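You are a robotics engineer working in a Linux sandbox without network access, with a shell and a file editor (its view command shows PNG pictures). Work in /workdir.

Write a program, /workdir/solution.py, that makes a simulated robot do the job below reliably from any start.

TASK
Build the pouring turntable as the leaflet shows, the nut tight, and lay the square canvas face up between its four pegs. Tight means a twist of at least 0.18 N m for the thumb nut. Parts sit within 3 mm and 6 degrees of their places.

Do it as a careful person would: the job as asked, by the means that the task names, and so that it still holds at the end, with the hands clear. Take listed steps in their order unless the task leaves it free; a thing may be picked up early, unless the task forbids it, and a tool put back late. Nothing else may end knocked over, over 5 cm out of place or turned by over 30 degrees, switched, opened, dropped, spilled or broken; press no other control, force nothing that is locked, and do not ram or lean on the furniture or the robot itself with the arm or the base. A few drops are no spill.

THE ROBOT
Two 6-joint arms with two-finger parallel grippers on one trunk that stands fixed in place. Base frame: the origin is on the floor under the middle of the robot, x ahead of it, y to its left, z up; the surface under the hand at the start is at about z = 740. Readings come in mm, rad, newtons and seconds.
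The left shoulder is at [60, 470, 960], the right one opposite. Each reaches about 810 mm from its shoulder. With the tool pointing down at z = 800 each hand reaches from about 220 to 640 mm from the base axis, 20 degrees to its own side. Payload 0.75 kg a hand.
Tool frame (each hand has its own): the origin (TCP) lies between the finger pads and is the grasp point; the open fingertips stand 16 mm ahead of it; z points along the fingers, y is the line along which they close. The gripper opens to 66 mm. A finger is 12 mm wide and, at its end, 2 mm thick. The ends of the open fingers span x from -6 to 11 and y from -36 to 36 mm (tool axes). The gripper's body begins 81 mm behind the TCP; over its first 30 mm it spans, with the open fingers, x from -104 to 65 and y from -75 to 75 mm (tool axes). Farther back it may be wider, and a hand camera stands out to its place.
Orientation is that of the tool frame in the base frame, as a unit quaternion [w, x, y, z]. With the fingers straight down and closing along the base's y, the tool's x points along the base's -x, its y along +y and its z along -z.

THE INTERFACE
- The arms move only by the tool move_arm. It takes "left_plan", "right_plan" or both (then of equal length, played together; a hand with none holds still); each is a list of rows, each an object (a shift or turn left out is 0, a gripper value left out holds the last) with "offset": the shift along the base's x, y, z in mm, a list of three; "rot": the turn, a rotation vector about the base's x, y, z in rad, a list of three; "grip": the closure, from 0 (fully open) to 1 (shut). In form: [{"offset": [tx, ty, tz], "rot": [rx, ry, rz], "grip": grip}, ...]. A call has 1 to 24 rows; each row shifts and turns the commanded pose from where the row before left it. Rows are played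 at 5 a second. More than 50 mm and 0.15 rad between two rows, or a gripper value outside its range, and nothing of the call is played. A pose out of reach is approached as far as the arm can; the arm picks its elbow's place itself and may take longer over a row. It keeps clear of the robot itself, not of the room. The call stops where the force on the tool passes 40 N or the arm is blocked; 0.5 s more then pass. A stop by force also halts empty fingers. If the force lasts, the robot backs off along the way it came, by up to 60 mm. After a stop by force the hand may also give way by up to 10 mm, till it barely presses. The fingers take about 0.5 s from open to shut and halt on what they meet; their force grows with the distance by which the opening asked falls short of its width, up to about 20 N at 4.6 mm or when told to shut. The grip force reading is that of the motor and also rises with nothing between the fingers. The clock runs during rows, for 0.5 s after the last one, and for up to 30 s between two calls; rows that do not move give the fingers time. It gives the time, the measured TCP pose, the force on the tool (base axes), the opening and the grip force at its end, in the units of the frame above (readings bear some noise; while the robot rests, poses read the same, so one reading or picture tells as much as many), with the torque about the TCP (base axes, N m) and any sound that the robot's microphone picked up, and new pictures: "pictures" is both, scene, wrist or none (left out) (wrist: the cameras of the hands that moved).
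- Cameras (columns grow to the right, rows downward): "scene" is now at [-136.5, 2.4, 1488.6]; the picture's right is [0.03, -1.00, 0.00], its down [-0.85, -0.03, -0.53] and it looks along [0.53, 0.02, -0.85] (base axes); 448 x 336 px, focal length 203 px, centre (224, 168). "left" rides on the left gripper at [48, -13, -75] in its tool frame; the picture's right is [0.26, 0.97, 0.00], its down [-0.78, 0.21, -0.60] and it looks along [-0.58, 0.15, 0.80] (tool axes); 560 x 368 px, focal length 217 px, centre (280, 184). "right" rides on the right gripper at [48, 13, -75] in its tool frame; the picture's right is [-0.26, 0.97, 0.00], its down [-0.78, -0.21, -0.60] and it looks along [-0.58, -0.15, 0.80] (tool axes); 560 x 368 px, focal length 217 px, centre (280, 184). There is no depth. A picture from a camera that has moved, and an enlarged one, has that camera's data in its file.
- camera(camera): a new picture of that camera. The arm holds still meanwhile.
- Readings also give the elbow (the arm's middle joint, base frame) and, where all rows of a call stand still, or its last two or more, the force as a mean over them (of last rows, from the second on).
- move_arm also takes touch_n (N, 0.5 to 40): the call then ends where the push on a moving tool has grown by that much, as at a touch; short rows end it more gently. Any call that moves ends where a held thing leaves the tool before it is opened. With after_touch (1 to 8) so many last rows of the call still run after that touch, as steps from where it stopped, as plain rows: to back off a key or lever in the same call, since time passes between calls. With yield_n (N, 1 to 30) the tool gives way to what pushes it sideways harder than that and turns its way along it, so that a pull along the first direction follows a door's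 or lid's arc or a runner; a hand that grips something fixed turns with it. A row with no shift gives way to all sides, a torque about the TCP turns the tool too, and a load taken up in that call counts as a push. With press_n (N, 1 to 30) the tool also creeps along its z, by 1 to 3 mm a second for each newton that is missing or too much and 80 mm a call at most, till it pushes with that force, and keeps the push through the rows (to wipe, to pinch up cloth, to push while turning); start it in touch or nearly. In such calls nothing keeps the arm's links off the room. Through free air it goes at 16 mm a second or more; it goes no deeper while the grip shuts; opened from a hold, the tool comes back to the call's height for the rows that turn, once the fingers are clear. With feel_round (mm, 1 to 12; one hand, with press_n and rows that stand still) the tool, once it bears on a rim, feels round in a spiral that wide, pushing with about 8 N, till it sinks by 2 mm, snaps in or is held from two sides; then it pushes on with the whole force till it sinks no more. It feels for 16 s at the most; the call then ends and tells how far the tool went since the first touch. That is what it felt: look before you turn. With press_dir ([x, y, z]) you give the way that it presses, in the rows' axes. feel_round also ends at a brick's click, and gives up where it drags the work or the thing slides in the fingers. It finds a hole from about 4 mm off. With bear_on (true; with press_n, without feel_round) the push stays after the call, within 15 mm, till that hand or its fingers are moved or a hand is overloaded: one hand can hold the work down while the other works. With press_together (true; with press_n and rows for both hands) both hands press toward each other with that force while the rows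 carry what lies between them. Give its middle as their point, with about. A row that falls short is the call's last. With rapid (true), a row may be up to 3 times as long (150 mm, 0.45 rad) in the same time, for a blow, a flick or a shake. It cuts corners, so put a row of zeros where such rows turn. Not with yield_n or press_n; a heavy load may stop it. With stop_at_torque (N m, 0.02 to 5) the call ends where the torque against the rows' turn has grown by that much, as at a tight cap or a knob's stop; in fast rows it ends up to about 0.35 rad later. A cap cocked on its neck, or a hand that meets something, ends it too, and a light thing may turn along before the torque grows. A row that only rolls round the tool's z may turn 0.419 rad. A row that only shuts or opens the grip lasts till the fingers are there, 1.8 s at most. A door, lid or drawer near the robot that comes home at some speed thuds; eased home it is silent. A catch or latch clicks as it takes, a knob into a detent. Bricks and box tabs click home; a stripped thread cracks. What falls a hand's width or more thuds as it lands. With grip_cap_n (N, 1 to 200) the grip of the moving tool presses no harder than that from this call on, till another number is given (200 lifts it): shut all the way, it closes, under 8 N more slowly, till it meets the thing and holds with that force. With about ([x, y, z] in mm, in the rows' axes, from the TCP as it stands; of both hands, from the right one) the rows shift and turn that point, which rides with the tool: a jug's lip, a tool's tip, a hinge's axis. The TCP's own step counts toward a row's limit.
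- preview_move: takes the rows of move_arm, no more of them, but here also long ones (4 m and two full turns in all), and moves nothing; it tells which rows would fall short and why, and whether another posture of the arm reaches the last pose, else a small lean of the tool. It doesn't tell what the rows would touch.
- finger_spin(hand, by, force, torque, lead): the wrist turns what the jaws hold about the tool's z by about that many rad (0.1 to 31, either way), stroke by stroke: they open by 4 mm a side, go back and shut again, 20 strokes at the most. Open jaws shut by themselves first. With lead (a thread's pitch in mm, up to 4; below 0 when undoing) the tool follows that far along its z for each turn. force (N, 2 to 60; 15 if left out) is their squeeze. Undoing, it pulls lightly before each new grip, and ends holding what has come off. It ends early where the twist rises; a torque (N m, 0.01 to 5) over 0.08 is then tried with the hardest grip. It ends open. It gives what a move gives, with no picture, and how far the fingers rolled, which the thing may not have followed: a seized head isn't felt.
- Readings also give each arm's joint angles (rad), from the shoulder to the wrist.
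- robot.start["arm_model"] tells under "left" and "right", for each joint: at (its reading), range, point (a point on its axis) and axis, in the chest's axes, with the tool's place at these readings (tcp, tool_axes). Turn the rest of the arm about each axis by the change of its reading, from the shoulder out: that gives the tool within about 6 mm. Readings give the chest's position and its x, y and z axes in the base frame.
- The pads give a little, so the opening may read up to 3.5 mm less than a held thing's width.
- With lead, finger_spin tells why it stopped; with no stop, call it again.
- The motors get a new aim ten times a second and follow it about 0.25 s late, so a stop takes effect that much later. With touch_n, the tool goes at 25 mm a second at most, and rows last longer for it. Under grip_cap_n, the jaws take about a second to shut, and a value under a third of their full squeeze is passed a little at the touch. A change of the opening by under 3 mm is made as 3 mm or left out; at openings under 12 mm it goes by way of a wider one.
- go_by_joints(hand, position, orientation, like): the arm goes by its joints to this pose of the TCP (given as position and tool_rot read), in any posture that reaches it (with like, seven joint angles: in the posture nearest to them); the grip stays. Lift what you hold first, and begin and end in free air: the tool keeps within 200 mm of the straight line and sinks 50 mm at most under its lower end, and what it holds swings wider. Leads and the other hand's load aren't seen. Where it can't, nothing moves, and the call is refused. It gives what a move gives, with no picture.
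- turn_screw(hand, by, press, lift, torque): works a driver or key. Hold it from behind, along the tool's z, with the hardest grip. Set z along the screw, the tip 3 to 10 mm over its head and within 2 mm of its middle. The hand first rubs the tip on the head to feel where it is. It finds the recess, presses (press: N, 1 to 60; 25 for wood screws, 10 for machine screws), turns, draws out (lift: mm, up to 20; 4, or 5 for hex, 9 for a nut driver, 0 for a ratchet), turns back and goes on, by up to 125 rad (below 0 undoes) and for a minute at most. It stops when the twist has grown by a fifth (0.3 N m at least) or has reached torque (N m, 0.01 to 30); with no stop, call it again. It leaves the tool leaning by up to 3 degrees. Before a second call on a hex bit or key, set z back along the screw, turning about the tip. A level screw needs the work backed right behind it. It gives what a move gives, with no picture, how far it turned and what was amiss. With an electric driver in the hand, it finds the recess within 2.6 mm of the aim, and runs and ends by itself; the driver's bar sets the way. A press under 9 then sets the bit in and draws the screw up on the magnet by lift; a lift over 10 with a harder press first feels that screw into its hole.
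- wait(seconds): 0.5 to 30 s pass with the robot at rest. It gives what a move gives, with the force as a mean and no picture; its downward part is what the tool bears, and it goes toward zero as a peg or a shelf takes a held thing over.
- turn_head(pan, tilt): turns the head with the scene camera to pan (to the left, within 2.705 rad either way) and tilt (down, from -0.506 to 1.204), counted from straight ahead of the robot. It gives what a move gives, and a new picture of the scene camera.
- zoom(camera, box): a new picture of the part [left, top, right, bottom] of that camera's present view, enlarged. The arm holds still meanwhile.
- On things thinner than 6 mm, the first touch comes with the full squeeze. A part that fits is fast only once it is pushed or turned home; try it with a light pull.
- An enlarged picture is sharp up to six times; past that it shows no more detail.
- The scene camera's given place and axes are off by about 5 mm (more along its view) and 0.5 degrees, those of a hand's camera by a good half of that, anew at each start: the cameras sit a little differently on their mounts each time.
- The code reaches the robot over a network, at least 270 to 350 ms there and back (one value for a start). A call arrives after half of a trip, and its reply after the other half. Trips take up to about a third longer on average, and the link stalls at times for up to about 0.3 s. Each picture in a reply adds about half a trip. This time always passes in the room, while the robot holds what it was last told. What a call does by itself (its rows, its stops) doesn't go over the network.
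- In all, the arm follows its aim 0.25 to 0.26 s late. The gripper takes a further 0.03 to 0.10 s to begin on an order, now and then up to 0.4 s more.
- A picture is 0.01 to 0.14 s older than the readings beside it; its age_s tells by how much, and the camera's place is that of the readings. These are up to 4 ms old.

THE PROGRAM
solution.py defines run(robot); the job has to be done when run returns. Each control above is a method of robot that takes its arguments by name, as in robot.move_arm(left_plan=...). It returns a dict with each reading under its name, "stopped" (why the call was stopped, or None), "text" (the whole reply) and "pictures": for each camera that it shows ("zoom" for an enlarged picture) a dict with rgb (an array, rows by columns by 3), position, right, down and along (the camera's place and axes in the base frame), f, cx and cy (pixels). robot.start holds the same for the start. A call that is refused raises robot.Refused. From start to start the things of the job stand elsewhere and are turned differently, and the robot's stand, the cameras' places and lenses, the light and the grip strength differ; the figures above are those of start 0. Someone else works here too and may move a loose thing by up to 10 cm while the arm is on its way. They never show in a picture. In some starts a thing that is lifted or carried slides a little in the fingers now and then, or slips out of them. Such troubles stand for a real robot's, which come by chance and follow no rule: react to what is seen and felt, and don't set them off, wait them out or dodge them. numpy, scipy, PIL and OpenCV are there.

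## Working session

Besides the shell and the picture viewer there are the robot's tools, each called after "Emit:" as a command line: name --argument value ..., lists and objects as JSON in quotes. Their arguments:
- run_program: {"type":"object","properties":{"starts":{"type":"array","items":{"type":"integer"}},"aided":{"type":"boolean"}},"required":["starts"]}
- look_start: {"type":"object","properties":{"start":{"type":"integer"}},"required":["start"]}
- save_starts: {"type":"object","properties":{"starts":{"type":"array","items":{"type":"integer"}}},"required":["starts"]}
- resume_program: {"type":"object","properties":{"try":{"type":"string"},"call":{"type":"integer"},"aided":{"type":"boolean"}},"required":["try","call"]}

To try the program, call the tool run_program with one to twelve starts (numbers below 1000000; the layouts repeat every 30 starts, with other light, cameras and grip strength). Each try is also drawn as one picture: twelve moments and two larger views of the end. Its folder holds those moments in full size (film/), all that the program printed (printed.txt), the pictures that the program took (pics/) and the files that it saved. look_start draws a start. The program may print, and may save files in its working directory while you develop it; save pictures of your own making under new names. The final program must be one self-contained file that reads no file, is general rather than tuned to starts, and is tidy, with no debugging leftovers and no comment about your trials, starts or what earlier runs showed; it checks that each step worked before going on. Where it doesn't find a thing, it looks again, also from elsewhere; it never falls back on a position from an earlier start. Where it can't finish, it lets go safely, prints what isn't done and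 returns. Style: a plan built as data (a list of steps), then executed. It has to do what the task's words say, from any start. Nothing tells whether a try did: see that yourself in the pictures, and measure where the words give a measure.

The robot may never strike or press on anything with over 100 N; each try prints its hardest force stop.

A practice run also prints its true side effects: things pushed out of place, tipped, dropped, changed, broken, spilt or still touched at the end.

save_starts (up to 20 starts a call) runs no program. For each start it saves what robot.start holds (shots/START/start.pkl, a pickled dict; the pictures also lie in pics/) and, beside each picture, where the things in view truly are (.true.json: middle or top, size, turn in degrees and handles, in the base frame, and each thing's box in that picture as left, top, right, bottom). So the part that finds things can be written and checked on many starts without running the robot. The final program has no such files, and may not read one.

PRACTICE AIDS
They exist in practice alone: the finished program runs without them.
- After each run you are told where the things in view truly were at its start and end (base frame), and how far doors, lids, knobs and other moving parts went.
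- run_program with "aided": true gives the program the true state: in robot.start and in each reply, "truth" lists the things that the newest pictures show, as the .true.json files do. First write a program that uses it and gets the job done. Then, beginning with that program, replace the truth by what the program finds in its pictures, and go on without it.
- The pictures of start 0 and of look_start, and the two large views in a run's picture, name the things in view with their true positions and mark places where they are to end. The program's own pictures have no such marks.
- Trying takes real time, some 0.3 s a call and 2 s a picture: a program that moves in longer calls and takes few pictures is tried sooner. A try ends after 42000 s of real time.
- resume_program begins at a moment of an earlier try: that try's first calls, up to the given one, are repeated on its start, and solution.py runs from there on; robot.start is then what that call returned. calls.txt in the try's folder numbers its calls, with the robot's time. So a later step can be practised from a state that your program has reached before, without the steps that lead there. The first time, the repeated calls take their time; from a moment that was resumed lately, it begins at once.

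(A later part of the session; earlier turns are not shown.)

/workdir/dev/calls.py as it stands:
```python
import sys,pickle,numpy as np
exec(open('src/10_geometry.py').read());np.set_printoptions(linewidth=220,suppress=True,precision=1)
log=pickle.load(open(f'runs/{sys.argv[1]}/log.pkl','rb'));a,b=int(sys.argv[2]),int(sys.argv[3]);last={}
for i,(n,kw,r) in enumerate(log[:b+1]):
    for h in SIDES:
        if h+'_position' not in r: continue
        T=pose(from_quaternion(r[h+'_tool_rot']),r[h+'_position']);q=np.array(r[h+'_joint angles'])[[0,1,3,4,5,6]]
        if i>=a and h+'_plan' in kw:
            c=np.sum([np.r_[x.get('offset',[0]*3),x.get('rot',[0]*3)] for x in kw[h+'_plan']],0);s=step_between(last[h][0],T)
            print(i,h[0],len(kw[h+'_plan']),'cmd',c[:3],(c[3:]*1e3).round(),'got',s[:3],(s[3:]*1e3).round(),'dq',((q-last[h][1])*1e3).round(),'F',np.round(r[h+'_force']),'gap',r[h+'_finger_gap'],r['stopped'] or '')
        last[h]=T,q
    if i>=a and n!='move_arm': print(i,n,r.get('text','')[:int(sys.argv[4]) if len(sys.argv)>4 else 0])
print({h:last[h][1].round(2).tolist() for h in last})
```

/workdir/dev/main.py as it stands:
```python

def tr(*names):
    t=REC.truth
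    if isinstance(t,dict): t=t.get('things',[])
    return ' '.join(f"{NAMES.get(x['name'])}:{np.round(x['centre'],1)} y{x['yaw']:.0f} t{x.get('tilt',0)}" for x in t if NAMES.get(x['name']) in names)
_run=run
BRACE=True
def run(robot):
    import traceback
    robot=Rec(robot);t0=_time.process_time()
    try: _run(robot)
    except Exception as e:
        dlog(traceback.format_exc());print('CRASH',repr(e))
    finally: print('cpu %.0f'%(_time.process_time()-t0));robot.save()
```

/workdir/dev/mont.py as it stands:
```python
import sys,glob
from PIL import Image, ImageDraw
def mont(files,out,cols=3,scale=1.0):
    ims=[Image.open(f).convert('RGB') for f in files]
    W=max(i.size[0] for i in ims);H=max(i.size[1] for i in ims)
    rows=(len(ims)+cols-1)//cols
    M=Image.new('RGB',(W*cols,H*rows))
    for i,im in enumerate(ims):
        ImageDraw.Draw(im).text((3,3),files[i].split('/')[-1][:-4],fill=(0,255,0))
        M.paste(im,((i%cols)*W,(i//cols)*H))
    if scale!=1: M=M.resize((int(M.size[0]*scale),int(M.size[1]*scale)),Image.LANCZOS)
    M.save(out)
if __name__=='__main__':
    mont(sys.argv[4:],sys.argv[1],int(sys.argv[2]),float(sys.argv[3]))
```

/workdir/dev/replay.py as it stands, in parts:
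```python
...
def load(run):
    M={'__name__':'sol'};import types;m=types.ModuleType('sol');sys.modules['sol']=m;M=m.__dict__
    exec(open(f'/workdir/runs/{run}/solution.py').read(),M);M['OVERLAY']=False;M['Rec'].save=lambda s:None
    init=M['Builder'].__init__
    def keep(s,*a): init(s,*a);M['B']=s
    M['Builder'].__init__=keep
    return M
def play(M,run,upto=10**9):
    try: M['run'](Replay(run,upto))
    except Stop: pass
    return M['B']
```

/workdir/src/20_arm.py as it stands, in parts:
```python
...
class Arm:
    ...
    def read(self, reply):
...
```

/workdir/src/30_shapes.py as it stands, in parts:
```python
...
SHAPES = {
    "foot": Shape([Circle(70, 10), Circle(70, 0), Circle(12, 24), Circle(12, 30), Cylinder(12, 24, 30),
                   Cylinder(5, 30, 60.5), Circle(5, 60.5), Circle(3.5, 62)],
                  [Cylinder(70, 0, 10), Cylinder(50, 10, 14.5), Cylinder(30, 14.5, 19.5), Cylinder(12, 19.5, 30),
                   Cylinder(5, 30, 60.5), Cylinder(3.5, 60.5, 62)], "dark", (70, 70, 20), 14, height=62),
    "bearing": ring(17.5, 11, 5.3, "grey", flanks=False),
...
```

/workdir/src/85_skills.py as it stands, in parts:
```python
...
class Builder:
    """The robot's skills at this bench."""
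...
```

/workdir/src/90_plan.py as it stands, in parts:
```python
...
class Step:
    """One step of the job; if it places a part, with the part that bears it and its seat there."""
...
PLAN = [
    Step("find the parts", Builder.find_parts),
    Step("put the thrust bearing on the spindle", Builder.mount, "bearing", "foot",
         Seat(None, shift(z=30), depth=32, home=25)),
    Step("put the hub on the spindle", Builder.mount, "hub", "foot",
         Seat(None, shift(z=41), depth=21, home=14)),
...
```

```bash
cd /workdir && cat > dev/truth.py <<'E'
import sys,pickle,numpy as np
log=pickle.load(open(f'runs/{sys.argv[1]}/log.pkl','rb'));a,b=int(sys.argv[2]),int(sys.argv[3]);names=sys.argv[4].split(',')
for i,(n,kw,r) in enumerate(log):
    if a<=i<=b and r.get('pictures') and r.get('truth'):
        t=r['truth'];t=t.get('things',[]) if isinstance(t,dict) else t
        print(i,' | '.join(f"{x['name'].split()[-1] if 'arm' not in x['name'] else x['name'].split()[0]} {np.round(x['centre'],1).tolist()} y{x['yaw']:.0f} t{x.get('tilt',0)}" for x in t if any(k in x['name'] for k in names) and x['centre'][2]>float(sys.argv[5] if len(sys.argv)>5 else 0)))
E
python3 dev/truth.py 034_start4 645 836 "canvas peg,pink,hub" 790; python3 dev/calls.py 034_start4 815 832
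```

```text
645 hub [298.0, 45.0, 806.0] y6 t0 | pink [298.0, 46.0, 816.0] y111 t0 | peg [376.0, 70.0, 860.0] y-108 t2
648 hub [298.0, 45.0, 806.0] y6 t0 | pink [298.0, 46.0, 816.0] y111 t0 | peg [372.0, 74.0, 852.0] y-107 t1
661 hub [299.0, 45.0, 807.0] y8 t4 | pink [300.0, 46.0, 817.0] y112 t4 | peg [375.0, 77.0, 832.0] y-107 t2
666 hub [298.0, 44.0, 806.0] y8 t0 | pink [298.0, 45.0, 816.0] y112 t0 | peg [372.0, 76.0, 837.0] y-107 t5
670 hub [298.0, 44.0, 806.0] y8 t0 | pink [298.0, 45.0, 816.0] y112 t0 | peg [372.0, 76.0, 837.0] y-107 t5
673 hub [298.0, 44.0, 806.0] y8 t0 | pink [298.0, 45.0, 816.0] y112 t0 | peg [372.0, 76.0, 837.0] y-107 t5
684 hub [298.0, 44.0, 806.0] y9 t0 | pink [298.0, 45.0, 816.0] y114 t0 | peg [373.0, 77.0, 832.0] y-107 t0
687 hub [298.0, 44.0, 806.0] y9 t0 | pink [298.0, 45.0, 816.0] y114 t0 | peg [373.0, 77.0, 832.0] y-107 t0
691 hub [298.0, 44.0, 806.0] y9 t0 | pink [298.0, 45.0, 816.0] y114 t0 | peg [373.0, 77.0, 832.0] y-107 t0
700 hub [298.0, 44.0, 806.0] y9 t0 | pink [298.0, 45.0, 816.0] y114 t0 | peg [223.0, 16.0, 872.0] y-115 t2 | peg [373.0, 77.0, 832.0] y-107 t0
702 hub [298.0, 44.0, 806.0] y9 t0 | pink [298.0, 45.0, 816.0] y114 t0 | peg [220.0, 13.0, 852.0] y-116 t1 | peg [373.0, 77.0, 832.0] y-107 t0
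717 hub [297.0, 44.0, 807.0] y8 t4 | pink [297.0, 45.0, 817.0] y113 t4 | peg [221.0, 14.0, 833.0] y-116 t2 | peg [371.0, 75.0, 839.0] y-108 t4
722 hub [298.0, 44.0, 806.0] y8 t0 | pink [299.0, 45.0, 816.0] y113 t0 | peg [224.0, 16.0, 838.0] y-116 t2 | peg [375.0, 75.0, 832.0] y-108 t0
723 hub [298.0, 44.0, 806.0] y8 t0 | pink [299.0, 45.0, 816.0] y113 t0 | peg [224.0, 16.0, 838.0] y-116 t2 | peg [375.0, 75.0, 832.0] y-108 t0
726 hub [298.0, 44.0, 806.0] y8 t0 | pink [299.0, 45.0, 816.0] y113 t0 | peg [224.0, 16.0, 838.0] y-116 t2 | peg [375.0, 75.0, 832.0] y-108 t0
732 hub [298.0, 44.0, 806.0] y8 t0 | pink [299.0, 45.0, 816.0] y113 t0 | peg [224.0, 16.0, 838.0] y-116 t2 | peg [375.0, 75.0, 832.0] y-108 t0
744 hub [298.0, 44.0, 806.0] y1 t0 | pink [298.0, 45.0, 816.0] y106 t0 | peg [221.0, 24.0, 835.0] y-118 t4 | peg [377.0, 66.0, 832.0] y-115 t0
747 hub [298.0, 44.0, 806.0] y1 t0 | pink [298.0, 45.0, 816.0] y106 t0 | peg [221.0, 24.0, 835.0] y-118 t4 | peg [377.0, 66.0, 832.0] y-115 t0
751 hub [298.0, 44.0, 806.0] y1 t0 | pink [298.0, 45.0, 816.0] y106 t0 | peg [221.0, 24.0, 835.0] y-118 t4 | peg [377.0, 66.0, 832.0] y-115 t0
758 hub [298.0, 44.0, 806.0] y1 t0 | pink [298.0, 45.0, 816.0] y106 t0 | peg [221.0, 24.0, 835.0] y-118 t4 | peg [279.0, 124.0, 867.0] y147 t3 | peg [377.0, 66.0, 832.0] y-115 t0
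762 hub [298.0, 44.0, 806.0] y1 t0 | pink [298.0, 45.0, 816.0] y106 t0 | peg [221.0, 24.0, 835.0] y-118 t4 | peg [274.0, 124.0, 851.0] y148 t1 | peg [377.0, 66.0, 832.0] y-115 t0
777 hub [298.0, 45.0, 807.0] y2 t3 | pink [298.0, 47.0, 817.0] y107 t3 | peg [220.0, 26.0, 836.0] y-118 t5 | peg [274.0, 125.0, 832.0] y147 t1 | peg [376.0, 70.0, 833.0] y-114 t3
781 hub [298.0, 44.0, 806.0] y2 t0 | pink [299.0, 45.0, 816.0] y107 t0 | peg [221.0, 22.0, 835.0] y-117 t4 | peg [275.0, 122.0, 836.0] y148 t4 | peg [377.0, 67.0, 832.0] y-114 t0
786 hub [298.0, 44.0, 806.0] y2 t0 | pink [299.0, 45.0, 816.0] y107 t0 | peg [221.0, 22.0, 835.0] y-117 t4 | peg [275.0, 122.0, 836.0] y148 t4 | peg [377.0, 67.0, 832.0] y-114 t0
790 hub [298.0, 44.0, 806.0] y2 t0 | pink [299.0, 45.0, 816.0] y107 t0 | peg [221.0, 22.0, 835.0] y-117 t4 | peg [275.0, 122.0, 836.0] y148 t4 | peg [377.0, 67.0, 832.0] y-114 t0
799 hub [298.0, 44.0, 806.0] y2 t0 | pink [299.0, 45.0, 816.0] y107 t0 | peg [221.0, 23.0, 835.0] y-117 t4 | peg [275.0, 122.0, 831.0] y151 t3 | peg [377.0, 67.0, 832.0] y-114 t0
802 hub [298.0, 44.0, 806.0] y2 t0 | pink [299.0, 45.0, 816.0] y107 t0 | peg [221.0, 23.0, 835.0] y-117 t4 | peg [275.0, 122.0, 831.0] y151 t3 | peg [377.0, 67.0, 832.0] y-114 t0
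806 hub [298.0, 44.0, 806.0] y2 t0 | pink [299.0, 45.0, 816.0] y107 t0 | peg [221.0, 23.0, 835.0] y-117 t4 | peg [275.0, 122.0, 831.0] y151 t3 | peg [377.0, 67.0, 832.0] y-114 t0
812 hub [298.0, 44.0, 806.0] y2 t0 | pink [299.0, 45.0, 816.0] y107 t0 | peg [221.0, 23.0, 835.0] y-117 t4 | peg [322.0, -34.0, 868.0] y-77 t1 | peg [275.0, 122.0, 831.0] y151 t3 | peg [377.0, 67.0, 832.0] y-114 t0
814 hub [298.0, 44.0, 806.0] y2 t0 | pink [299.0, 45.0, 816.0] y107 t0 | peg [221.0, 23.0, 835.0] y-117 t4 | peg [321.0, -34.0, 854.0] y-77 t1 | peg [275.0, 122.0, 831.0] y151 t3 | peg [377.0, 67.0, 832.0] y-114 t0
828 hub [299.0, 44.0, 807.0] y6 t3 | pink [299.0, 44.0, 817.0] y111 t3 | peg [224.0, 16.0, 836.0] y-113 t6 | peg [328.0, -32.0, 831.0] y-77 t2 | peg [271.0, 119.0, 835.0] y155 t5 | peg [376.0, 71.0, 833.0] y-110 t3
832 hub [298.0, 45.0, 806.0] y6 t0 | pink [299.0, 46.0, 816.0] y111 t0 | peg [223.0, 18.0, 835.0] y-113 t4 | peg [327.0, -30.0, 835.0] y-77 t2 | peg [269.0, 121.0, 831.0] y155 t2 | peg [375.0, 73.0, 832.0] y-110 t0
836 hub [298.0, 45.0, 806.0] y6 t0 | pink [299.0, 46.0, 816.0] y111 t0 | peg [223.0, 18.0, 835.0] y-113 t4 | peg [327.0, -30.0, 835.0] y-77 t2 | peg [269.0, 121.0, 831.0] y155 t2 | peg [375.0, 73.0, 832.0] y-110 t0
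815 r 1 cmd [ 0.7 -0.2 -4. ] [-1. -3. -0.] got [ 0.   0.2 -3.8] [-0.  4.  1.] dq [ 0.  5.  3.  0. -7. -2.] F [1. 3. 4.] gap 26.4 
816 r 1 cmd [ 0.2  0.2 -4. ] [ 1. -1.  0.] got [ 0.   0.1 -3.8] [0. 0. 0.] dq [  0.   5.   6.   0. -11.   0.] F [1. 2. 3.] gap 26.4 
817 r 1 cmd [ 0.2  0.1 -1.7] [ 1. -1. -0.] got [-0.3 -0.4 -3.1] [-3.  1. -1.] dq [ 0.  5.  0.  0. -1.  0.] F [-1. -0.  4.] gap 26.4 
818 r 1 cmd [0.4 0.4 0. ] [ 2. -2.  0.] got [ 1.3  0.3 -2. ] [ 2. -8.  3.] dq [  0.   0.   7.  -4. -14.   0.] F [2. 4. 2.] gap 26.4 
819 r 1 cmd [-0.6  0.2 -0. ] [1. 3. 0.] got [-0.5 -0.6 -0.7] [0. 0. 0.] dq [ 0.  0.  1.  0. -2.  0.] F [3. 4. 1.] gap 26.4 
820 r 1 cmd [-0.2  0.6  0. ] [3. 1. 0.] got [-0.1 -0.1 -0.2] [-1.  2.  0.] dq [0. 0. 2. 0. 0. 0.] F [1. 3. 1.] gap 26.4 
821 r 1 cmd [-0.1  0.8  0. ] [4. 1. 0.] got [-1.5  0.9 -0.1] [ 5.  8. -2.] dq [ 0.  0.  0. 11.  0. -3.] F [0. 1. 1.] gap 26.4 
822 r 1 cmd [1.2 0.  0. ] [ 0. -6. -0.] got [ 1.  -0.3 -0.1] [-1. -3.  2.] dq [-2.  0.  0. -4. -2. -2.] F [-1. -1.  1.] gap 26.4 
823 r 1 cmd [ 0.4  0.4 -2.5] [ 2. -2. -0.] got [ 0.3  0.4 -0.1] [ 1. -2. -0.] dq [ 0.  0.  0.  0. -1.  0.] F [-2. -4.  2.] gap 26.4 
824 r 1 cmd [ 0.1  0.1 -2.5] [ 0. -1. -0.] got [ 1.2 -0.2 -1.6] [ 2. -3.  2.] dq [ 0.  4.  0. -3. -6.  0.] F [-2. -4.  4.] gap 26.4 
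825 r 1 cmd [-0.9  0.2 -2.5] [1. 5. 0.] got [ 1.1  0.3 -0.3] [ 2. -3. -2.] dq [-2.  2.  0.  0. -5.  0.] F [ 0. -2.  5.] gap 26.4 
826 r 1 cmd [0 0 0] [0. 0. 0.] got [ 4.5  0.2 -8.7] [ 7. -0. -9.] dq [ -8.  15.   2.   3. -23.  -2.] F [3. 6. 3.] gap 26.4 stopped in row 1 (right hand): it sank and bears again, or is held from two sides; the commanded pose is now the measured one
827 r 1 cmd [0.6 1.8 3. ] [ 6. -4.  1.] got [-0.5  0.3  0.7] [-1.  2.  0.] dq [ 1.  0. -2.  0.  2.  0.] F [-3. -5. -1.] gap 26.4 
828 camera 
829 r 1 cmd [-0.4 -0.5 -0.5] [-1.  0.  1.] got [-0.2  0.2  0.5] [ 0. -0.  2.] dq [ 0.  0. -2.  0.  4.  0.] F [ 0. -0. -0.] gap 26.4 
830 r 2 cmd [0 0 0] [0. 0. 0.] got [0.1 0.1 0. ] [0. 0. 0.] dq [ 0.  0.  0.  0. -2.  0.] F [ 0.  1. -0.] gap 43.5 
831 r 5 cmd [ 1.1  2.4 39.3] [17. -9.  2.] got [-0.3 -0.1 28.4] [-5.  4.  3.] dq [  0. -33. -42.   0.  80.   0.] F [-1. -1. -5.] gap 43.5 
832 camera 
{'left': [0.1, -0.28, 2.1, -0.04, 1.28, 0.09], 'right': [1.0, 0.64, 1.24, 0.04, 1.26, -0.09]}
```

```bash
cd /workdir && python3 dev/mont.py /tmp/m.png 3 1 runs/034_start4/ov132.jpg runs/034_start4/ov133.jpg runs/034_start4/ov134.jpg runs/034_start4/ov135.jpg runs/034_start4/ov114.jpg runs/034_start4/ov115.jpg
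```

```text
(no output)
```

View /tmp/m.png

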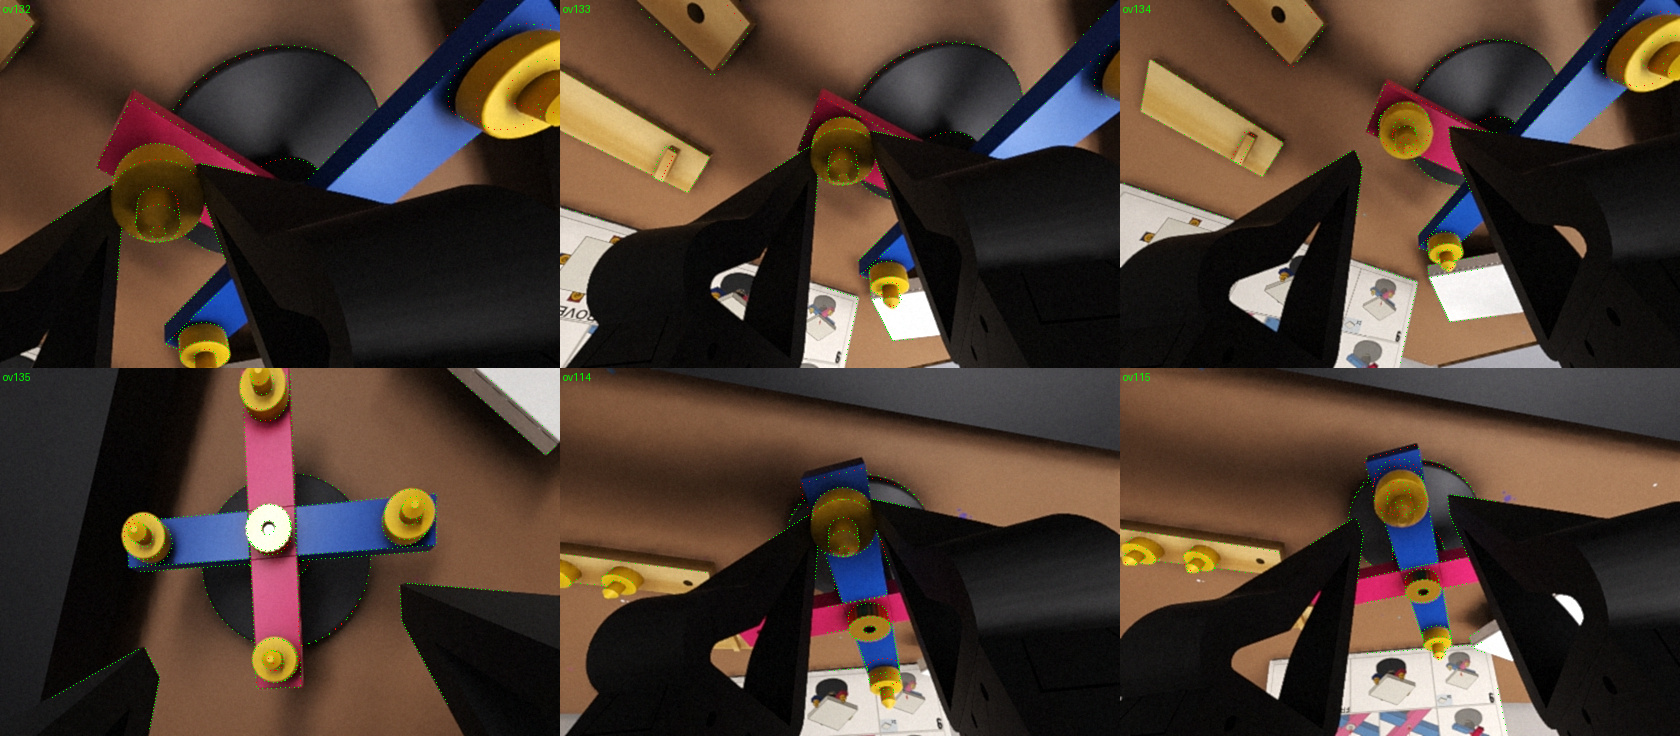

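```bash
cd /workdir && python3 dev/truth.py 034_start3 552 800 "canvas peg,pink,blue" 790 | cut -c1-330; python3 - <<'E'
import json,glob
f=sorted(glob.glob('/workdir/shots/3/pics/*scene*.true.json')+glob.glob('/workdir/shots/3/*scene*.true.json'))[0]
t=json.load(open(f));print(t.keys() if isinstance(t,dict) else len(t))
for x in (t['things'] if isinstance(t,dict) else t):
    if 'peg' in x['name'] or 'canvas' in x['name']: print(x)
E
```

```text
552 blue [344.0, 10.0, 816.0] y-159 t0 | pink [344.0, 10.0, 816.0] y111 t0 | peg [426.0, 38.0, 867.0] y-25 t2
554 blue [344.0, 10.0, 816.0] y-159 t0 | pink [344.0, 10.0, 816.0] y111 t0 | peg [420.0, 41.0, 854.0] y-23 t0
568 blue [346.0, 11.0, 817.0] y-157 t4 | pink [346.0, 11.0, 817.0] y113 t4 | peg [421.0, 43.0, 834.0] y-23 t2
573 blue [344.0, 10.0, 816.0] y-156 t0 | pink [344.0, 10.0, 816.0] y113 t0 | peg [417.0, 42.0, 839.0] y-23 t7
578 blue [344.0, 10.0, 816.0] y-156 t0 | pink [344.0, 10.0, 816.0] y113 t0 | peg [417.0, 42.0, 839.0] y-23 t7
583 blue [344.0, 10.0, 816.0] y-156 t0 | pink [344.0, 10.0, 816.0] y113 t0 | peg [417.0, 42.0, 839.0] y-23 t7
595 blue [344.0, 10.0, 816.0] y-156 t0 | pink [344.0, 10.0, 816.0] y113 t0 | peg [418.0, 42.0, 835.0] y-22 t5
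599 blue [344.0, 10.0, 816.0] y-156 t0 | pink [344.0, 10.0, 816.0] y113 t0 | peg [418.0, 42.0, 835.0] y-22 t5
600 blue [344.0, 10.0, 816.0] y-156 t0 | pink [344.0, 10.0, 816.0] y113 t0 | peg [418.0, 42.0, 835.0] y-22 t5
606 blue [344.0, 10.0, 816.0] y-156 t0 | pink [344.0, 10.0, 816.0] y113 t0 | peg [418.0, 42.0, 835.0] y-22 t5
607 blue [344.0, 10.0, 816.0] y-156 t0 | pink [344.0, 10.0, 816.0] y113 t0 | peg [418.0, 42.0, 835.0] y-22 t5
608 blue [344.0, 10.0, 816.0] y-156 t0 | pink [344.0, 10.0, 816.0] y113 t0 | peg [418.0, 42.0, 835.0] y-22 t5
609 blue [344.0, 10.0, 816.0] y-156 t0 | pink [344.0, 10.0, 816.0] y113 t0 | peg [418.0, 42.0, 835.0] y-22 t5
611 blue [344.0, 10.0, 816.0] y-156 t0 | pink [344.0, 10.0, 816.0] y113 t0 | peg [418.0, 42.0, 835.0] y-22 t5
615 blue [344.0, 10.0, 816.0] y-156 t0 | pink [344.0, 10.0, 816.0] y113 t0 | peg [418.0, 42.0, 835.0] y-22 t5
622 blue [344.0, 10.0, 816.0] y-156 t0 | pink [344.0, 10.0, 816.0] y113 t0 | peg [418.0, 42.0, 835.0] y-22 t5 | peg [272.0, -21.0, 874.0] y49 t2
624 blue [344.0, 10.0, 816.0] y-156 t0 | pink [344.0, 10.0, 816.0] y113 t0 | peg [418.0, 42.0, 835.0] y-22 t5 | peg [270.0, -24.0, 852.0] y47 t2
636 blue [343.0, 10.0, 817.0] y-157 t4 | pink [343.0, 10.0, 817.0] y113 t4 | peg [416.0, 40.0, 842.0] y-23 t9 | peg [267.0, -22.0, 833.0] y47 t2
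640 blue [345.0, 10.0, 816.0] y-157 t0 | pink [345.0, 10.0, 816.0] y113 t0 | peg [419.0, 41.0, 835.0] y-22 t5 | peg [271.0, -21.0, 838.0] y48 t2
642 blue [345.0, 10.0, 816.0] y-157 t0 | pink [345.0, 10.0, 816.0] y113 t0 | peg [419.0, 41.0, 835.0] y-22 t5 | peg [271.0, -21.0, 838.0] y48 t2
646 blue [345.0, 10.0, 816.0] y-157 t0 | pink [345.0, 10.0, 816.0] y113 t0 | peg [419.0, 41.0, 835.0] y-22 t5 | peg [271.0, -21.0, 838.0] y48 t2
653 blue [345.0, 10.0, 816.0] y-157 t0 | pink [345.0, 10.0, 816.0] y113 t0 | peg [310.0, 88.0, 869.0] y-112 t1 | peg [419.0, 41.0, 835.0] y-22 t5 | peg [271.0, -21.0, 838.0] y48 t2
656 blue [345.0, 10.0, 816.0] y-157 t0 | pink [345.0, 10.0, 816.0] y113 t0 | peg [313.0, 85.0, 852.0] y-112 t1 | peg [419.0, 41.0, 835.0] y-22 t5 | peg [271.0, -21.0, 838.0] y48 t2
669 blue [344.0, 12.0, 817.0] y-158 t4 | pink [344.0, 12.0, 817.0] y112 t4 | peg [314.0, 87.0, 833.0] y-113 t3 | peg [418.0, 43.0, 835.0] y-23 t6 | peg [268.0, -17.0, 839.0] y47 t4
674 blue [345.0, 9.0, 816.0] y-158 t0 | pink [345.0, 10.0, 816.0] y112 t0 | peg [315.0, 84.0, 837.0] y-112 t6 | peg [420.0, 39.0, 835.0] y-24 t4 | peg [270.0, -20.0, 838.0] y47 t2
678 blue [345.0, 9.0, 816.0] y-158 t0 | pink [345.0, 10.0, 816.0] y112 t0 | peg [315.0, 84.0, 837.0] y-112 t6 | peg [420.0, 39.0, 835.0] y-24 t4 | peg [270.0, -20.0, 838.0] y47 t2
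682 blue [345.0, 9.0, 816.0] y-158 t0 | pink [345.0, 10.0, 816.0] y112 t0 | peg [315.0, 84.0, 837.0] y-112 t6 | peg [420.0, 39.0, 835.0] y-24 t4 | peg [270.0, -20.0, 838.0] y47 t2
690 blue [345.0, 9.0, 816.0] y-158 t0 | pink [345.0, 10.0, 816.0] y112 t0 | peg [315.0, 85.0, 833.0] y-115 t3 | peg [420.0, 39.0, 835.0] y-24 t4 | peg [270.0, -20.0, 838.0] y47 t2
693 blue [345.0, 9.0, 816.0] y-158 t0 | pink [345.0, 10.0, 816.0] y112 t0 | peg [315.0, 85.0, 833.0] y-115 t3 | peg [420.0, 39.0, 835.0] y-24 t4 | peg [270.0, -20.0, 838.0] y47 t2
697 blue [345.0, 9.0, 816.0] y-158 t0 | pink [345.0, 10.0, 816.0] y112 t0 | peg [315.0, 85.0, 833.0] y-115 t3 | peg [420.0, 39.0, 835.0] y-24 t4 | peg [270.0, -20.0, 838.0] y47 t2
707 blue [345.0, 9.0, 816.0] y-158 t0 | pink [345.0, 10.0, 816.0] y112 t0 | peg [315.0, 85.0, 833.0] y-115 t3 | peg [420.0, 39.0, 835.0] y-24 t4 | peg [377.0, -65.0, 870.0] y-9 t2 | peg [270.0, -20.0, 838.0] y47 t2
709 blue [345.0, 9.0, 816.0] y-158 t0 | pink [345.0, 10.0, 816.0] y112 t0 | peg [315.0, 85.0, 833.0] y-115 t3 | peg [420.0, 39.0, 835.0] y-24 t4 | peg [374.0, -65.0, 854.0] y-9 t1 | peg [270.0, -20.0, 838.0] y47 t2
722 blue [345.0, 8.0, 817.0] y-157 t3 | pink [345.0, 9.0, 817.0] y113 t3 | peg [314.0, 82.0, 839.0] y-114 t7 | peg [420.0, 39.0, 835.0] y-22 t5 | peg [377.0, -67.0, 835.0] y-8 t1 | peg [272.0, -25.0, 839.0] y48 t4
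727 blue [344.0, 10.0, 816.0] y-157 t0 | pink [344.0, 10.0, 816.0] y113 t0 | peg [312.0, 85.0, 833.0] y-113 t3 | peg [418.0, 42.0, 835.0] y-22 t4 | peg [376.0, -64.0, 839.0] y-8 t3 | peg [270.0, -22.0, 838.0] y49 t2
731 blue [344.0, 10.0, 816.0] y-157 t0 | pink [344.0, 10.0, 816.0] y113 t0 | peg [312.0, 85.0, 833.0] y-113 t3 | peg [418.0, 42.0, 835.0] y-22 t4 | peg [376.0, -64.0, 839.0] y-8 t3 | peg [270.0, -22.0, 838.0] y49 t2
734 blue [344.0, 10.0, 816.0] y-157 t0 | pink [344.0, 10.0, 816.0] y113 t0 | peg [312.0, 85.0, 833.0] y-113 t3 | peg [418.0, 42.0, 835.0] y-22 t4 | peg [376.0, -64.0, 839.0] y-8 t3 | peg [270.0, -22.0, 838.0] y49 t2
737 blue [344.0, 10.0, 816.0] y-157 t0 | pink [344.0, 10.0, 816.0] y113 t0 | peg [312.0, 85.0, 833.0] y-113 t3 | peg [418.0, 42.0, 835.0] y-22 t4 | peg [376.0, -64.0, 839.0] y-8 t3 | peg [270.0, -22.0, 838.0] y49 t2
747 blue [344.0, 10.0, 816.0] y-157 t0 | pink [344.0, 10.0, 816.0] y113 t0 | peg [312.0, 85.0, 833.0] y-113 t3 | peg [418.0, 42.0, 835.0] y-22 t4 | peg [376.0, -64.0, 839.0] y-8 t3 | peg [270.0, -22.0, 838.0] y49 t2
748 blue [344.0, 10.0, 816.0] y-157 t0 | pink [344.0, 10.0, 816.0] y113 t0 | peg [312.0, 85.0, 833.0] y-113 t3 | peg [418.0, 42.0, 835.0] y-22 t4 | peg [376.0, -64.0, 839.0] y-8 t3 | peg [270.0, -22.0, 838.0] y49 t2
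749 blue [344.0, 10.0, 816.0] y-157 t0 | pink [344.0, 10.0, 816.0] y113 t0 | peg [312.0, 85.0, 833.0] y-113 t3 | peg [418.0, 42.0, 835.0] y-22 t4 | peg [376.0, -64.0, 839.0] y-8 t3 | peg [270.0, -22.0, 838.0] y49 t2
750 blue [344.0, 10.0, 816.0] y-157 t0 | pink [344.0, 10.0, 816.0] y113 t0 | peg [312.0, 85.0, 833.0] y-113 t3 | peg [418.0, 42.0, 835.0] y-22 t4 | peg [376.0, -64.0, 839.0] y-8 t3 | peg [270.0, -22.0, 838.0] y49 t2
753 blue [344.0, 10.0, 816.0] y-157 t0 | pink [344.0, 10.0, 816.0] y113 t0 | peg [312.0, 85.0, 833.0] y-113 t3 | peg [418.0, 42.0, 835.0] y-22 t4 | peg [376.0, -64.0, 839.0] y-8 t3 | peg [270.0, -22.0, 838.0] y49 t2
756 blue [344.0, 10.0, 816.0] y-157 t0 | pink [344.0, 10.0, 816.0] y113 t0 | peg [312.0, 85.0, 833.0] y-113 t3 | peg [418.0, 42.0, 835.0] y-22 t4 | peg [376.0, -64.0, 839.0] y-8 t3 | peg [270.0, -22.0, 838.0] y49 t2
759 blue [344.0, 10.0, 816.0] y-157 t0 | pink [344.0, 10.0, 816.0] y113 t0 | peg [312.0, 85.0, 833.0] y-113 t3 | peg [418.0, 42.0, 835.0] y-22 t4 | peg [376.0, -64.0, 839.0] y-8 t3 | peg [270.0, -22.0, 838.0] y49 t2
765 blue [344.0, 10.0, 816.0] y-157 t0 | pink [344.0, 10.0, 816.0] y113 t0 | peg [312.0, 85.0, 833.0] y-113 t3 | peg [418.0, 42.0, 835.0] y-22 t4 | peg [376.0, -64.0, 839.0] y-8 t3 | peg [270.0, -22.0, 838.0] y49 t2
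766 blue [344.0, 10.0, 816.0] y-157 t0 | pink [344.0, 10.0, 816.0] y113 t0 | peg [312.0, 85.0, 833.0] y-113 t3 | peg [418.0, 42.0, 835.0] y-22 t4 | peg [376.0, -64.0, 839.0] y-8 t3 | peg [270.0, -22.0, 838.0] y49 t2
769 blue [344.0, 10.0, 816.0] y-157 t0 | pink [344.0, 10.0, 816.0] y113 t0 | peg [312.0, 85.0, 833.0] y-113 t3 | peg [418.0, 42.0, 835.0] y-22 t4 | peg [376.0, -64.0, 839.0] y-8 t3 | peg [270.0, -22.0, 838.0] y49 t2
770 blue [344.0, 10.0, 816.0] y-157 t0 | pink [344.0, 10.0, 816.0] y113 t0 | peg [312.0, 85.0, 833.0] y-113 t3 | peg [418.0, 42.0, 835.0] y-22 t4 | peg [376.0, -64.0, 839.0] y-8 t3 | peg [270.0, -22.0, 838.0] y49 t2
772 blue [344.0, 10.0, 816.0] y-157 t0 | pink [344.0, 10.0, 816.0] y113 t0 | peg [312.0, 85.0, 833.0] y-113 t3 | peg [418.0, 42.0, 835.0] y-22 t4 | peg [376.0, -64.0, 839.0] y-8 t3 | peg [270.0, -22.0, 838.0] y49 t2
773 blue [344.0, 10.0, 816.0] y-157 t0 | pink [344.0, 10.0, 816.0] y113 t0 | peg [312.0, 85.0, 833.0] y-113 t3 | peg [418.0, 42.0, 835.0] y-22 t4 | peg [376.0, -64.0, 839.0] y-8 t3 | peg [270.0, -22.0, 838.0] y49 t2
776 blue [344.0, 10.0, 816.0] y-157 t0 | pink [344.0, 10.0, 816.0] y113 t0 | peg [312.0, 85.0, 833.0] y-114 t3 | peg [418.0, 42.0, 835.0] y-22 t4 | peg [376.0, -65.0, 839.0] y-8 t1 | peg [270.0, -21.0, 838.0] y48 t0
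777 blue [344.0, 10.0, 816.0] y-157 t0 | pink [344.0, 10.0, 816.0] y113 t0 | peg [312.0, 85.0, 833.0] y-114 t3 | peg [418.0, 42.0, 835.0] y-22 t4 | peg [376.0, -65.0, 839.0] y-8 t1 | peg [270.0, -21.0, 838.0] y48 t0
780 blue [345.0, 10.0, 816.0] y-157 t0 | pink [344.0, 10.0, 816.0] y113 t0 | peg [313.0, 85.0, 834.0] y-114 t2 | peg [419.0, 41.0, 835.0] y-23 t4 | peg [376.0, -65.0, 839.0] y-9 t0 | peg [269.0, -21.0, 838.0] y48 t3
781 blue [344.0, 10.0, 816.0] y-157 t0 | pink [344.0, 10.0, 816.0] y113 t0 | peg [313.0, 85.0, 834.0] y-114 t2 | peg [419.0, 41.0, 835.0] y-23 t4 | peg [376.0, -65.0, 839.0] y-9 t0 | peg [269.0, -21.0, 838.0] y48 t3
786 blue [345.0, 10.0, 816.0] y-157 t1 | pink [344.0, 10.0, 816.0] y113 t1 | peg [313.0, 85.0, 834.0] y-114 t1 | peg [420.0, 41.0, 835.0] y-22 t3 | peg [376.0, -65.0, 838.0] y-9 t1 | peg [269.0, -21.0, 838.0] y48 t1
792 blue [345.0, 10.0, 816.0] y-157 t0 | pink [344.0, 10.0, 816.0] y113 t0 | peg [313.0, 86.0, 833.0] y-114 t1 | peg [420.0, 42.0, 835.0] y-23 t2 | peg [376.0, -64.0, 839.0] y-9 t2 | peg [270.0, -21.0, 838.0] y47 t2
797 blue [345.0, 10.0, 816.0] y-157 t0 | pink [344.0, 10.0, 816.0] y113 t0 | peg [313.0, 86.0, 833.0] y-114 t1 | peg [420.0, 42.0, 835.0] y-23 t2 | peg [376.0, -64.0, 839.0] y-9 t2 | peg [270.0, -21.0, 838.0] y47 t2
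798 blue [345.0, 10.0, 816.0] y-157 t0 | pink [344.0, 10.0, 816.0] y113 t0 | peg [313.0, 86.0, 833.0] y-114 t1 | peg [420.0, 42.0, 835.0] y-23 t2 | peg [376.0, -64.0, 839.0] y-9 t2 | peg [270.0, -21.0, 838.0] y47 t2
799 blue [345.0, 10.0, 816.0] y-157 t0 | pink [344.0, 10.0, 816.0] y113 t0 | peg [313.0, 86.0, 833.0] y-114 t1 | peg [420.0, 42.0, 835.0] y-23 t2 | peg [376.0, -64.0, 839.0] y-9 t2 | peg [270.0, -21.0, 838.0] y47 t2
800 blue [345.0, 10.0, 816.0] y-157 t0 | pink [344.0, 10.0, 816.0] y113 t0 | peg [313.0, 86.0, 833.0] y-114 t1 | peg [420.0, 42.0, 835.0] y-23 t2 | peg [376.0, -64.0, 839.0] y-9 t2 | peg [270.0, -21.0, 838.0] y47 t2
dict_keys(['time_s', 'things'])
{'name': 'canvas peg', 'centre': [388.0, -108.0, 763.0], 'size': [28.0, 28.0, 38.0], 'yaw': -90.0, 'tilt': 0, 'foot_top_z': [744.0, 782.0], 'box': [271, 201, 278, 208]}
{'name': 'canvas peg', 'centre': [388.0, -163.0, 763.0], 'size': [28.0, 28.0, 38.0], 'yaw': -90.0, 'tilt': 0, 'foot_top_z': [744.0, 782.0], 'box': [284, 203, 292, 210]}
{'name': 'canvas peg', 'centre': [388.0, -218.0, 763.0], 'size': [28.0, 28.0, 38.0], 'yaw': -90.0, 'tilt': 0, 'foot_top_z': [744.0, 782.0], 'box': [298, 205, 305, 212]}
{'name': 'canvas peg', 'centre': [508.0, -278.0, 759.0], 'size': [28.0, 28.0, 38.0], 'yaw': 54.0, 'tilt': 0, 'foot_top_z': [740.0, 778.0], 'box': [310, 185, 317, 191]}
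{'name': 'square blank canvas', 'centre': [419.0, 258.0, 788.0], 'size': [150.0, 150.0, 17.0], 'yaw': -79.0, 'tilt': 0, 'foot_top_z': [780.0, 797.0], 'box': [171, 169, 209, 198]}
{'name': 'canvas stand block', 'centre': [419.0, 258.0, 760.0], 'size': [60.0, 130.0, 40.0], 'yaw': -79.0, 'tilt': 0, 'foot_top_z': [740.0, 780.0], 'box': [184, 198, 198, 201]}
{'name': 'peg block', 'centre': [388.0, -190.0, 748.0], 'size': [210.0, 40.0, 16.0], 'yaw': -90.0, 'tilt': 0, 'foot_top_z': [740.0, 756.0], 'box': [268, 201, 321, 218]}
```

```bash
cd /workdir && python3 dev/calls.py 034_start3 735 746;python3 dev/calls.py 034_start3 760 764; python3 dev/calls.py 034_start4 840 848
```

```text
735 l 2 cmd [  2.2  -6.  -21.8] [  2. -22. -22.] got [ -0.9  -0.3 -23.1] [  6.  -5. -11.] dq [  3.  58. -18.  -5. -25. -40.] F [-7. -2.  4.] gap 65.5 
736 l 2 cmd [-1.9 -9.7  5.9] [  2. -19. -10.] got [ -1.5 -10.3  -2.8] [  1. -12. -17.] dq [ 25.   0.  11.   9. -19. -14.] F [ 9.  2. -5.] gap 65.5 
737 camera 
738 l 4 cmd [-11.7 -36.3   2.9] [-2.  2.  3.] got [-10.7 -35.7   3. ] [ 1. -1.  3.] dq [ 77. -41.  77.  59. -61.   0.] F [ 8.  2. -6.] gap 65.5 
739 l 1 cmd [-2.8 -3.6 -2.1] [-2.  6.  2.] got [-3.2 -3.9 -1.6] [3. 6. 3.] dq [  8.  -1.  15.   9. -11.  -3.] F [ 8.  1. -6.] gap 65.5 
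740 l 2 cmd [0 0 0] [0. 0. 0.] got [ 1.8 -2.7  6.1] [-22.  -1.  12.] dq [ 0. -9.  4. 22.  9. -2.] F [ 4.  1. -0.] gap 23.0 
741 l 2 cmd [0 0 0] [0. 0. 0.] got [-0.9  1.8 -2.8] [18. -4. -6.] dq [  0.   0.   0. -14.  -9.   2.] F [ 4.  0. -2.] gap 32.8 
742 l 1 cmd [ 0.6  0.3 -0.7] [-0.  1.  2.] got [-0.1  0.  -0.1] [ 0.  1. -3.] dq [ 0.  0.  0. -1.  0.  0.] F [-1.  0. -0.] gap 32.8 
743 l 8 cmd [14.1 56.4 -2.5] [3. 4. 7.] got [13.2 51.9 -0.1] [-1. -5. -1.] dq [-111.   40.  -96.  -88.   88.    0.] F [-6. -2.  3.] gap 32.8 
744 r 1 cmd [-0.2  1.  -4.1] [-5.  4.  3.] got [ 1.4  0.8 -0.1] [ 5. -5. -5.] dq [ 0.  0.  0.  0. -9.  0.] F [4. 5. 2.] gap 65.9 
745 l 19 cmd [-120.9   58.1  183.5] [1047. -181.  204.] got [-115.    63.1  184.7] [1034. -156.  273.] dq [  248. -1031.   450.  -893.  -189.  1008.] F [7. 1. 1.] gap 32.8 
746 r 20 cmd [ -59.3 -387.5  -18.8] [-390. -566.  950.] got [ -62.  -385.2   -6.2] [-244. -528. 1022.] dq [ -609.  -777.   951.  -569.  -117. -1612.] F [1. 2. 3.] gap 65.9 
{'left': [0.06, -0.22, 2.07, 0.02, 1.27, 0.04], 'right': [0.06, -0.24, 2.06, 0.01, 1.35, 0.04]}
760 l 4 cmd [  9.8 -38.1   9.3] [ -0. -15.  -2.] got [  6.1 -38.7   1.3] [-1. -3. -8.] dq [108.  -5.   3.  92. -36.   6.] F [ 5.  1. -6.] gap 65.9 
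761 l 2 cmd [-2.2 -4.7 -6.5] [-5. 22.  2.] got [ 1.2 -3.6  0.2] [1. 6. 5.] dq [10.  0.  0. 14. -7.  7.] F [-0.  1.  2.] gap 65.9 
762 l 2 cmd [0 0 0] [0. 0. 0.] got [-0.5 -0.7  0.2] [-3.  4.  2.] dq [2. 0. 2. 2. 1. 1.] F [-1.  2.  2.] gap 17.6 
763 l 5 cmd [ 1.5  0.  42.6] [ -2. -20.   0.] got [ 0.2 -1.5 33.9] [ 3. -1. -2.] dq [   5. -108.   31.  -21.    0.   77.] F [ 5.  0. -7.] gap 16.4 
764 l 18 cmd [ -95.9 -233.4   34.6] [-273.  -41.  248.] got [ -92.2 -232.6   42. ] [-258.  -88.  255.] dq [ 864.  -49.  262. 1253.   42. -386.] F [ 3. -1.  2.] gap 16.4 
{'left': [0.74, 0.59, 2.31, 2.73, 1.31, -1.48], 'right': [0.92, 0.45, 1.13, 0.18, 1.36, 2.47]}
840 l 2 cmd [ -0.   -7.  -20.3] [  1. -26. -26.] got [ -3.4  -3.9 -22.6] [  0. -13. -14.] dq [ 10.  42.   0.  -5. -32. -44.] F [-10.   1.   5.] gap 66.1 
841 l 2 cmd [ 0.2 -5.8  9.2] [  1. -21.  -6.] got [-0.8 -4.9 -1. ] [  3.  -8. -13.] dq [13.  0.  0. -2. -5. -3.] F [ 8.  1. -6.] gap 66.1 
842 camera 
843 l 6 cmd [-18.9 -36.9   0.6] [-3.  9. -0.] got [-17.6 -36.    0.5] [ 0.  2. -1.] dq [ 69. -49. 106.  46. -79.  -6.] F [11.  1. -6.] gap 66.1 
844 l 1 cmd [-1.8 -3.6 -0.9] [-2.  3. -0.] got [-1.7 -3.2 -0.1] [1. 3. 1.] dq [ 7. -5.  9.  3. -6.  0.] F [11.  0. -5.] gap 66.1 
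845 l 2 cmd [0 0 0] [0. 0. 0.] got [ 0.  -1.1  3.8] [-8. -3.  0.] dq [ 2. -7.  4.  6.  3. -1.] F [ 8.  1. -3.] gap 22.3 
846 l 2 cmd [0 0 0] [0. 0. 0.] got [-0.6  0.   0.6] [ 0.  1. -3.] dq [0. 0. 0. 0. 3. 0.] F [-5.  1. -0.] gap 32.2 
847 l 1 cmd [-0.6  0.7 -1.2] [0. 4. 3.] got [ 0.6  0.2 -0.5] [ 2. -2.  1.] dq [ 0.  0.  0. -2. -3.  0.] F [ 3.  0. -1.] gap 32.2 
848 l 8 cmd [22.1 53.4 -2.2] [5. 5. 7.] got [20.4 48.9  0.9] [-1. -6.  1.] dq [ -96.   50. -119.  -61.   96.   -2.] F [-11.  -1.   4.] gap 32.2 
{'left': [-0.04, 0.97, 1.25, 0.84, 1.59, -0.8], 'right': [0.77, 0.5, 1.18, 0.6, 1.4, 1.71]}
```

```bash
cd /workdir && cat dev/replay.py dev/t16.py dev/build.sh; head -3 runs/034_start3/calls.txt; sed -n '568,570p' runs/034_start3/calls.txt | cut -c1-150
```

```text
"""exact replay: M=load(run) gives the module dict of that run's solution; play(M,run,upto) runs it till call upto."""
import sys,pickle,glob,os,numpy as np
from PIL import Image
class Stop(BaseException): pass
class Replay:
    class Refused(Exception): pass
    def __init__(s,run,upto=10**9):
        s.dir=os.path.abspath(f'/workdir/runs/{run}');s.log=pickle.load(open(s.dir+'/log.pkl','rb'));s.i=0;s.upto=upto;s.start=s.log[0][2]
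    def pic(s,i):
        k=sum(len(r.get('pictures') or ()) for _,_,r in s.log[1:i])
        f=sorted((f for f in glob.glob(f'{s.dir}/pics/*.png') if '/000_' not in f),key=lambda f:int(f.split('/')[-1].split('_')[0]))
        return np.array(Image.open(f[k]).convert('RGB'))
    def __getattr__(s,name):
        def f(**kw):
            s.i+=1
            if s.i>s.upto or s.i>=len(s.log): raise Stop
            n,k,r=s.log[s.i];assert n==name,(s.i,n,name)
            r=dict(r);r['pictures']={c:dict(p,rgb=s.pic(s.i)) for c,p in r.get('pictures',{}).items()}
            return r
        return f
def load(run):
    M={'__name__':'sol'};import types;m=types.ModuleType('sol');sys.modules['sol']=m;M=m.__dict__
    exec(open(f'/workdir/runs/{run}/solution.py').read(),M);M['OVERLAY']=False;M['Rec'].save=lambda s:None
    init=M['Builder'].__init__
    def keep(s,*a): init(s,*a);M['B']=s
    M['Builder'].__init__=keep
    return M
def play(M,run,upto=10**9):
    try: M['run'](Replay(run,upto))
    except Stop: pass
    return M['B']
exec(open('dev/replay.py').read())
import cv2
run=sys.argv[1];M=load(run);B=play(M,run,int(sys.argv[2]));b=B.bench;w=b.world;v=b.view;t=b[sys.argv[3]]
P,T,seen=w.outline(v,t);u,n,_,rows=w.linearise(v,M['inverse'](v.camera.pose)@t.pose,P,T);d,ww=v.nearest_edges(u,n,3)
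for p,a,dd,x in list(zip(P,u,d,ww))[::2]: print(p.round(),a.round(),round(dd,1),round(x,2),end=' ; ')
print();print('eye',M['apply'](M['inverse'](t.pose),v.camera.pose[:3,3]),v.focal)
im=cv2.resize(v.rgb.astype(np.uint8),None,fx=2.5,fy=2.5,interpolation=cv2.INTER_CUBIC);im=(255*(im/255.)**.6).astype(np.uint8)
for a in u: cv2.circle(im,(int((a[0]+.5)*2.5),int((a[1]+.5)*2.5)),1,(0,255,0),-1)
cv2.imwrite('/tmp/m.png',im[:600,:,::-1])
#!/bin/bash
cd /workdir; cat src/*.py dev/rec.py dev/main.py > solution.py; echo "$1" >> solution.py; python3 -c "import solution" && python3 -m pyflakes solution.py 2>/dev/null | head
1 3.8 s move_arm
2 6.4 s move_arm
3 8.0 s turn_head
568 1054.7 s camera
569 1056.1 s move_arm
570 1057.2 s move_arm
```

```bash
cd /workdir && cat > dev/ckpt.py <<'E'

# ---- checkpoints
def _ckpt_classes(): return {v:k for k,v in globals().items() if isinstance(v,type) and v.__module__==Builder.__module__}
def ckpt_save(builder,file):
    classes=_ckpt_classes();shapes={id(v):k for k,v in SHAPES.items()}
    class P(_pickle.Pickler):
        def persistent_id(s,o):
            if o is builder.robot: return ('robot','')
            if isinstance(o,type) and o in classes: return ('cls',classes[o])
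            if id(o) in shapes: return ('shape',shapes[id(o)])
            if isinstance(o,np.ndarray) and o.size>300000: return ('none','')
            if isinstance(o,View) and o is getattr(builder.bench,'view',None): return ('none','')
    with open(file,'wb') as f: P(f).dump(builder)
def ckpt_load(robot,file):
    class U(_pickle.Unpickler):
        def persistent_load(s,p): return {'robot':lambda:robot,'cls':lambda:globals()[p[1]],'shape':lambda:SHAPES[p[1]],'none':lambda:None}[p[0]]()
    with open(file,'rb') as f: return U(f).load()
CKPT_DIR='.';CALL0=0
_carry_out=Step.carry_out
def carry_out(self,builder):
    ckpt_save(builder,f'{CKPT_DIR}/state_{CALL0+len(REC.log)-1}_{PLAN0.index(self)}.pkl');_carry_out(self,builder)
PLAN0=[type('I',(),{'s':s,'__eq__':lambda a,b:a.s is b})() for s in PLAN]
Step.carry_out=carry_out
E
cat > dev/mkckpt.py <<'E'
exec(open('/workdir/dev/replay.py').read())
run=sys.argv[1];M=load(run);exec(open('/workdir/dev/ckpt.py').read(),M);M['CKPT_DIR']=f'/workdir/runs/{run}';play(M,run,int(sys.argv[2]))
E
(python3 dev/mkckpt.py 034_start3 760 & python3 dev/mkckpt.py 034_start4 840; wait) 2>&1 | tail -5; ls -la runs/034_start[34]/state* | awk '{print $5,$9}'
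```

```text
Trying to lay the canvas between the pegs: the canvas is not between the fingers.
cpu 70
Trying to screw the thumb nut tight: the turntable cannot be held still.
Trying to screw the thumb nut tight: the nut does not get tight.
cpu 79
289806 runs/034_start3/state_0_0.pkl
291594 runs/034_start3/state_120_4.pkl
291757 runs/034_start3/state_153_5.pkl
291761 runs/034_start3/state_210_6.pkl
291500 runs/034_start3/state_24_1.pkl
291762 runs/034_start3/state_258_7.pkl
291769 runs/034_start3/state_539_8.pkl
291587 runs/034_start3/state_55_2.pkl
291770 runs/034_start3/state_595_9.pkl
291846 runs/034_start3/state_609_9.pkl
291777 runs/034_start3/state_640_10.pkl
291778 runs/034_start3/state_690_11.pkl
291785 runs/034_start3/state_727_12.pkl
291858 runs/034_start3/state_750_12.pkl
291591 runs/034_start3/state_98_3.pkl
289806 runs/034_start4/state_0_0.pkl
291757 runs/034_start4/state_129_5.pkl
291761 runs/034_start4/state_186_6.pkl
291765 runs/034_start4/state_218_7.pkl
291500 runs/034_start4/state_24_1.pkl
291838 runs/034_start4/state_292_7.pkl
291842 runs/034_start4/state_558_7.pkl
291587 runs/034_start4/state_58_2.pkl
291766 runs/034_start4/state_628_8.pkl
291770 runs/034_start4/state_684_9.pkl
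291777 runs/034_start4/state_744_10.pkl
291778 runs/034_start4/state_799_11.pkl
291785 runs/034_start4/state_832_12.pkl
291591 runs/034_start4/state_91_3.pkl
291591 runs/034_start4/state_91_4.pkl
```

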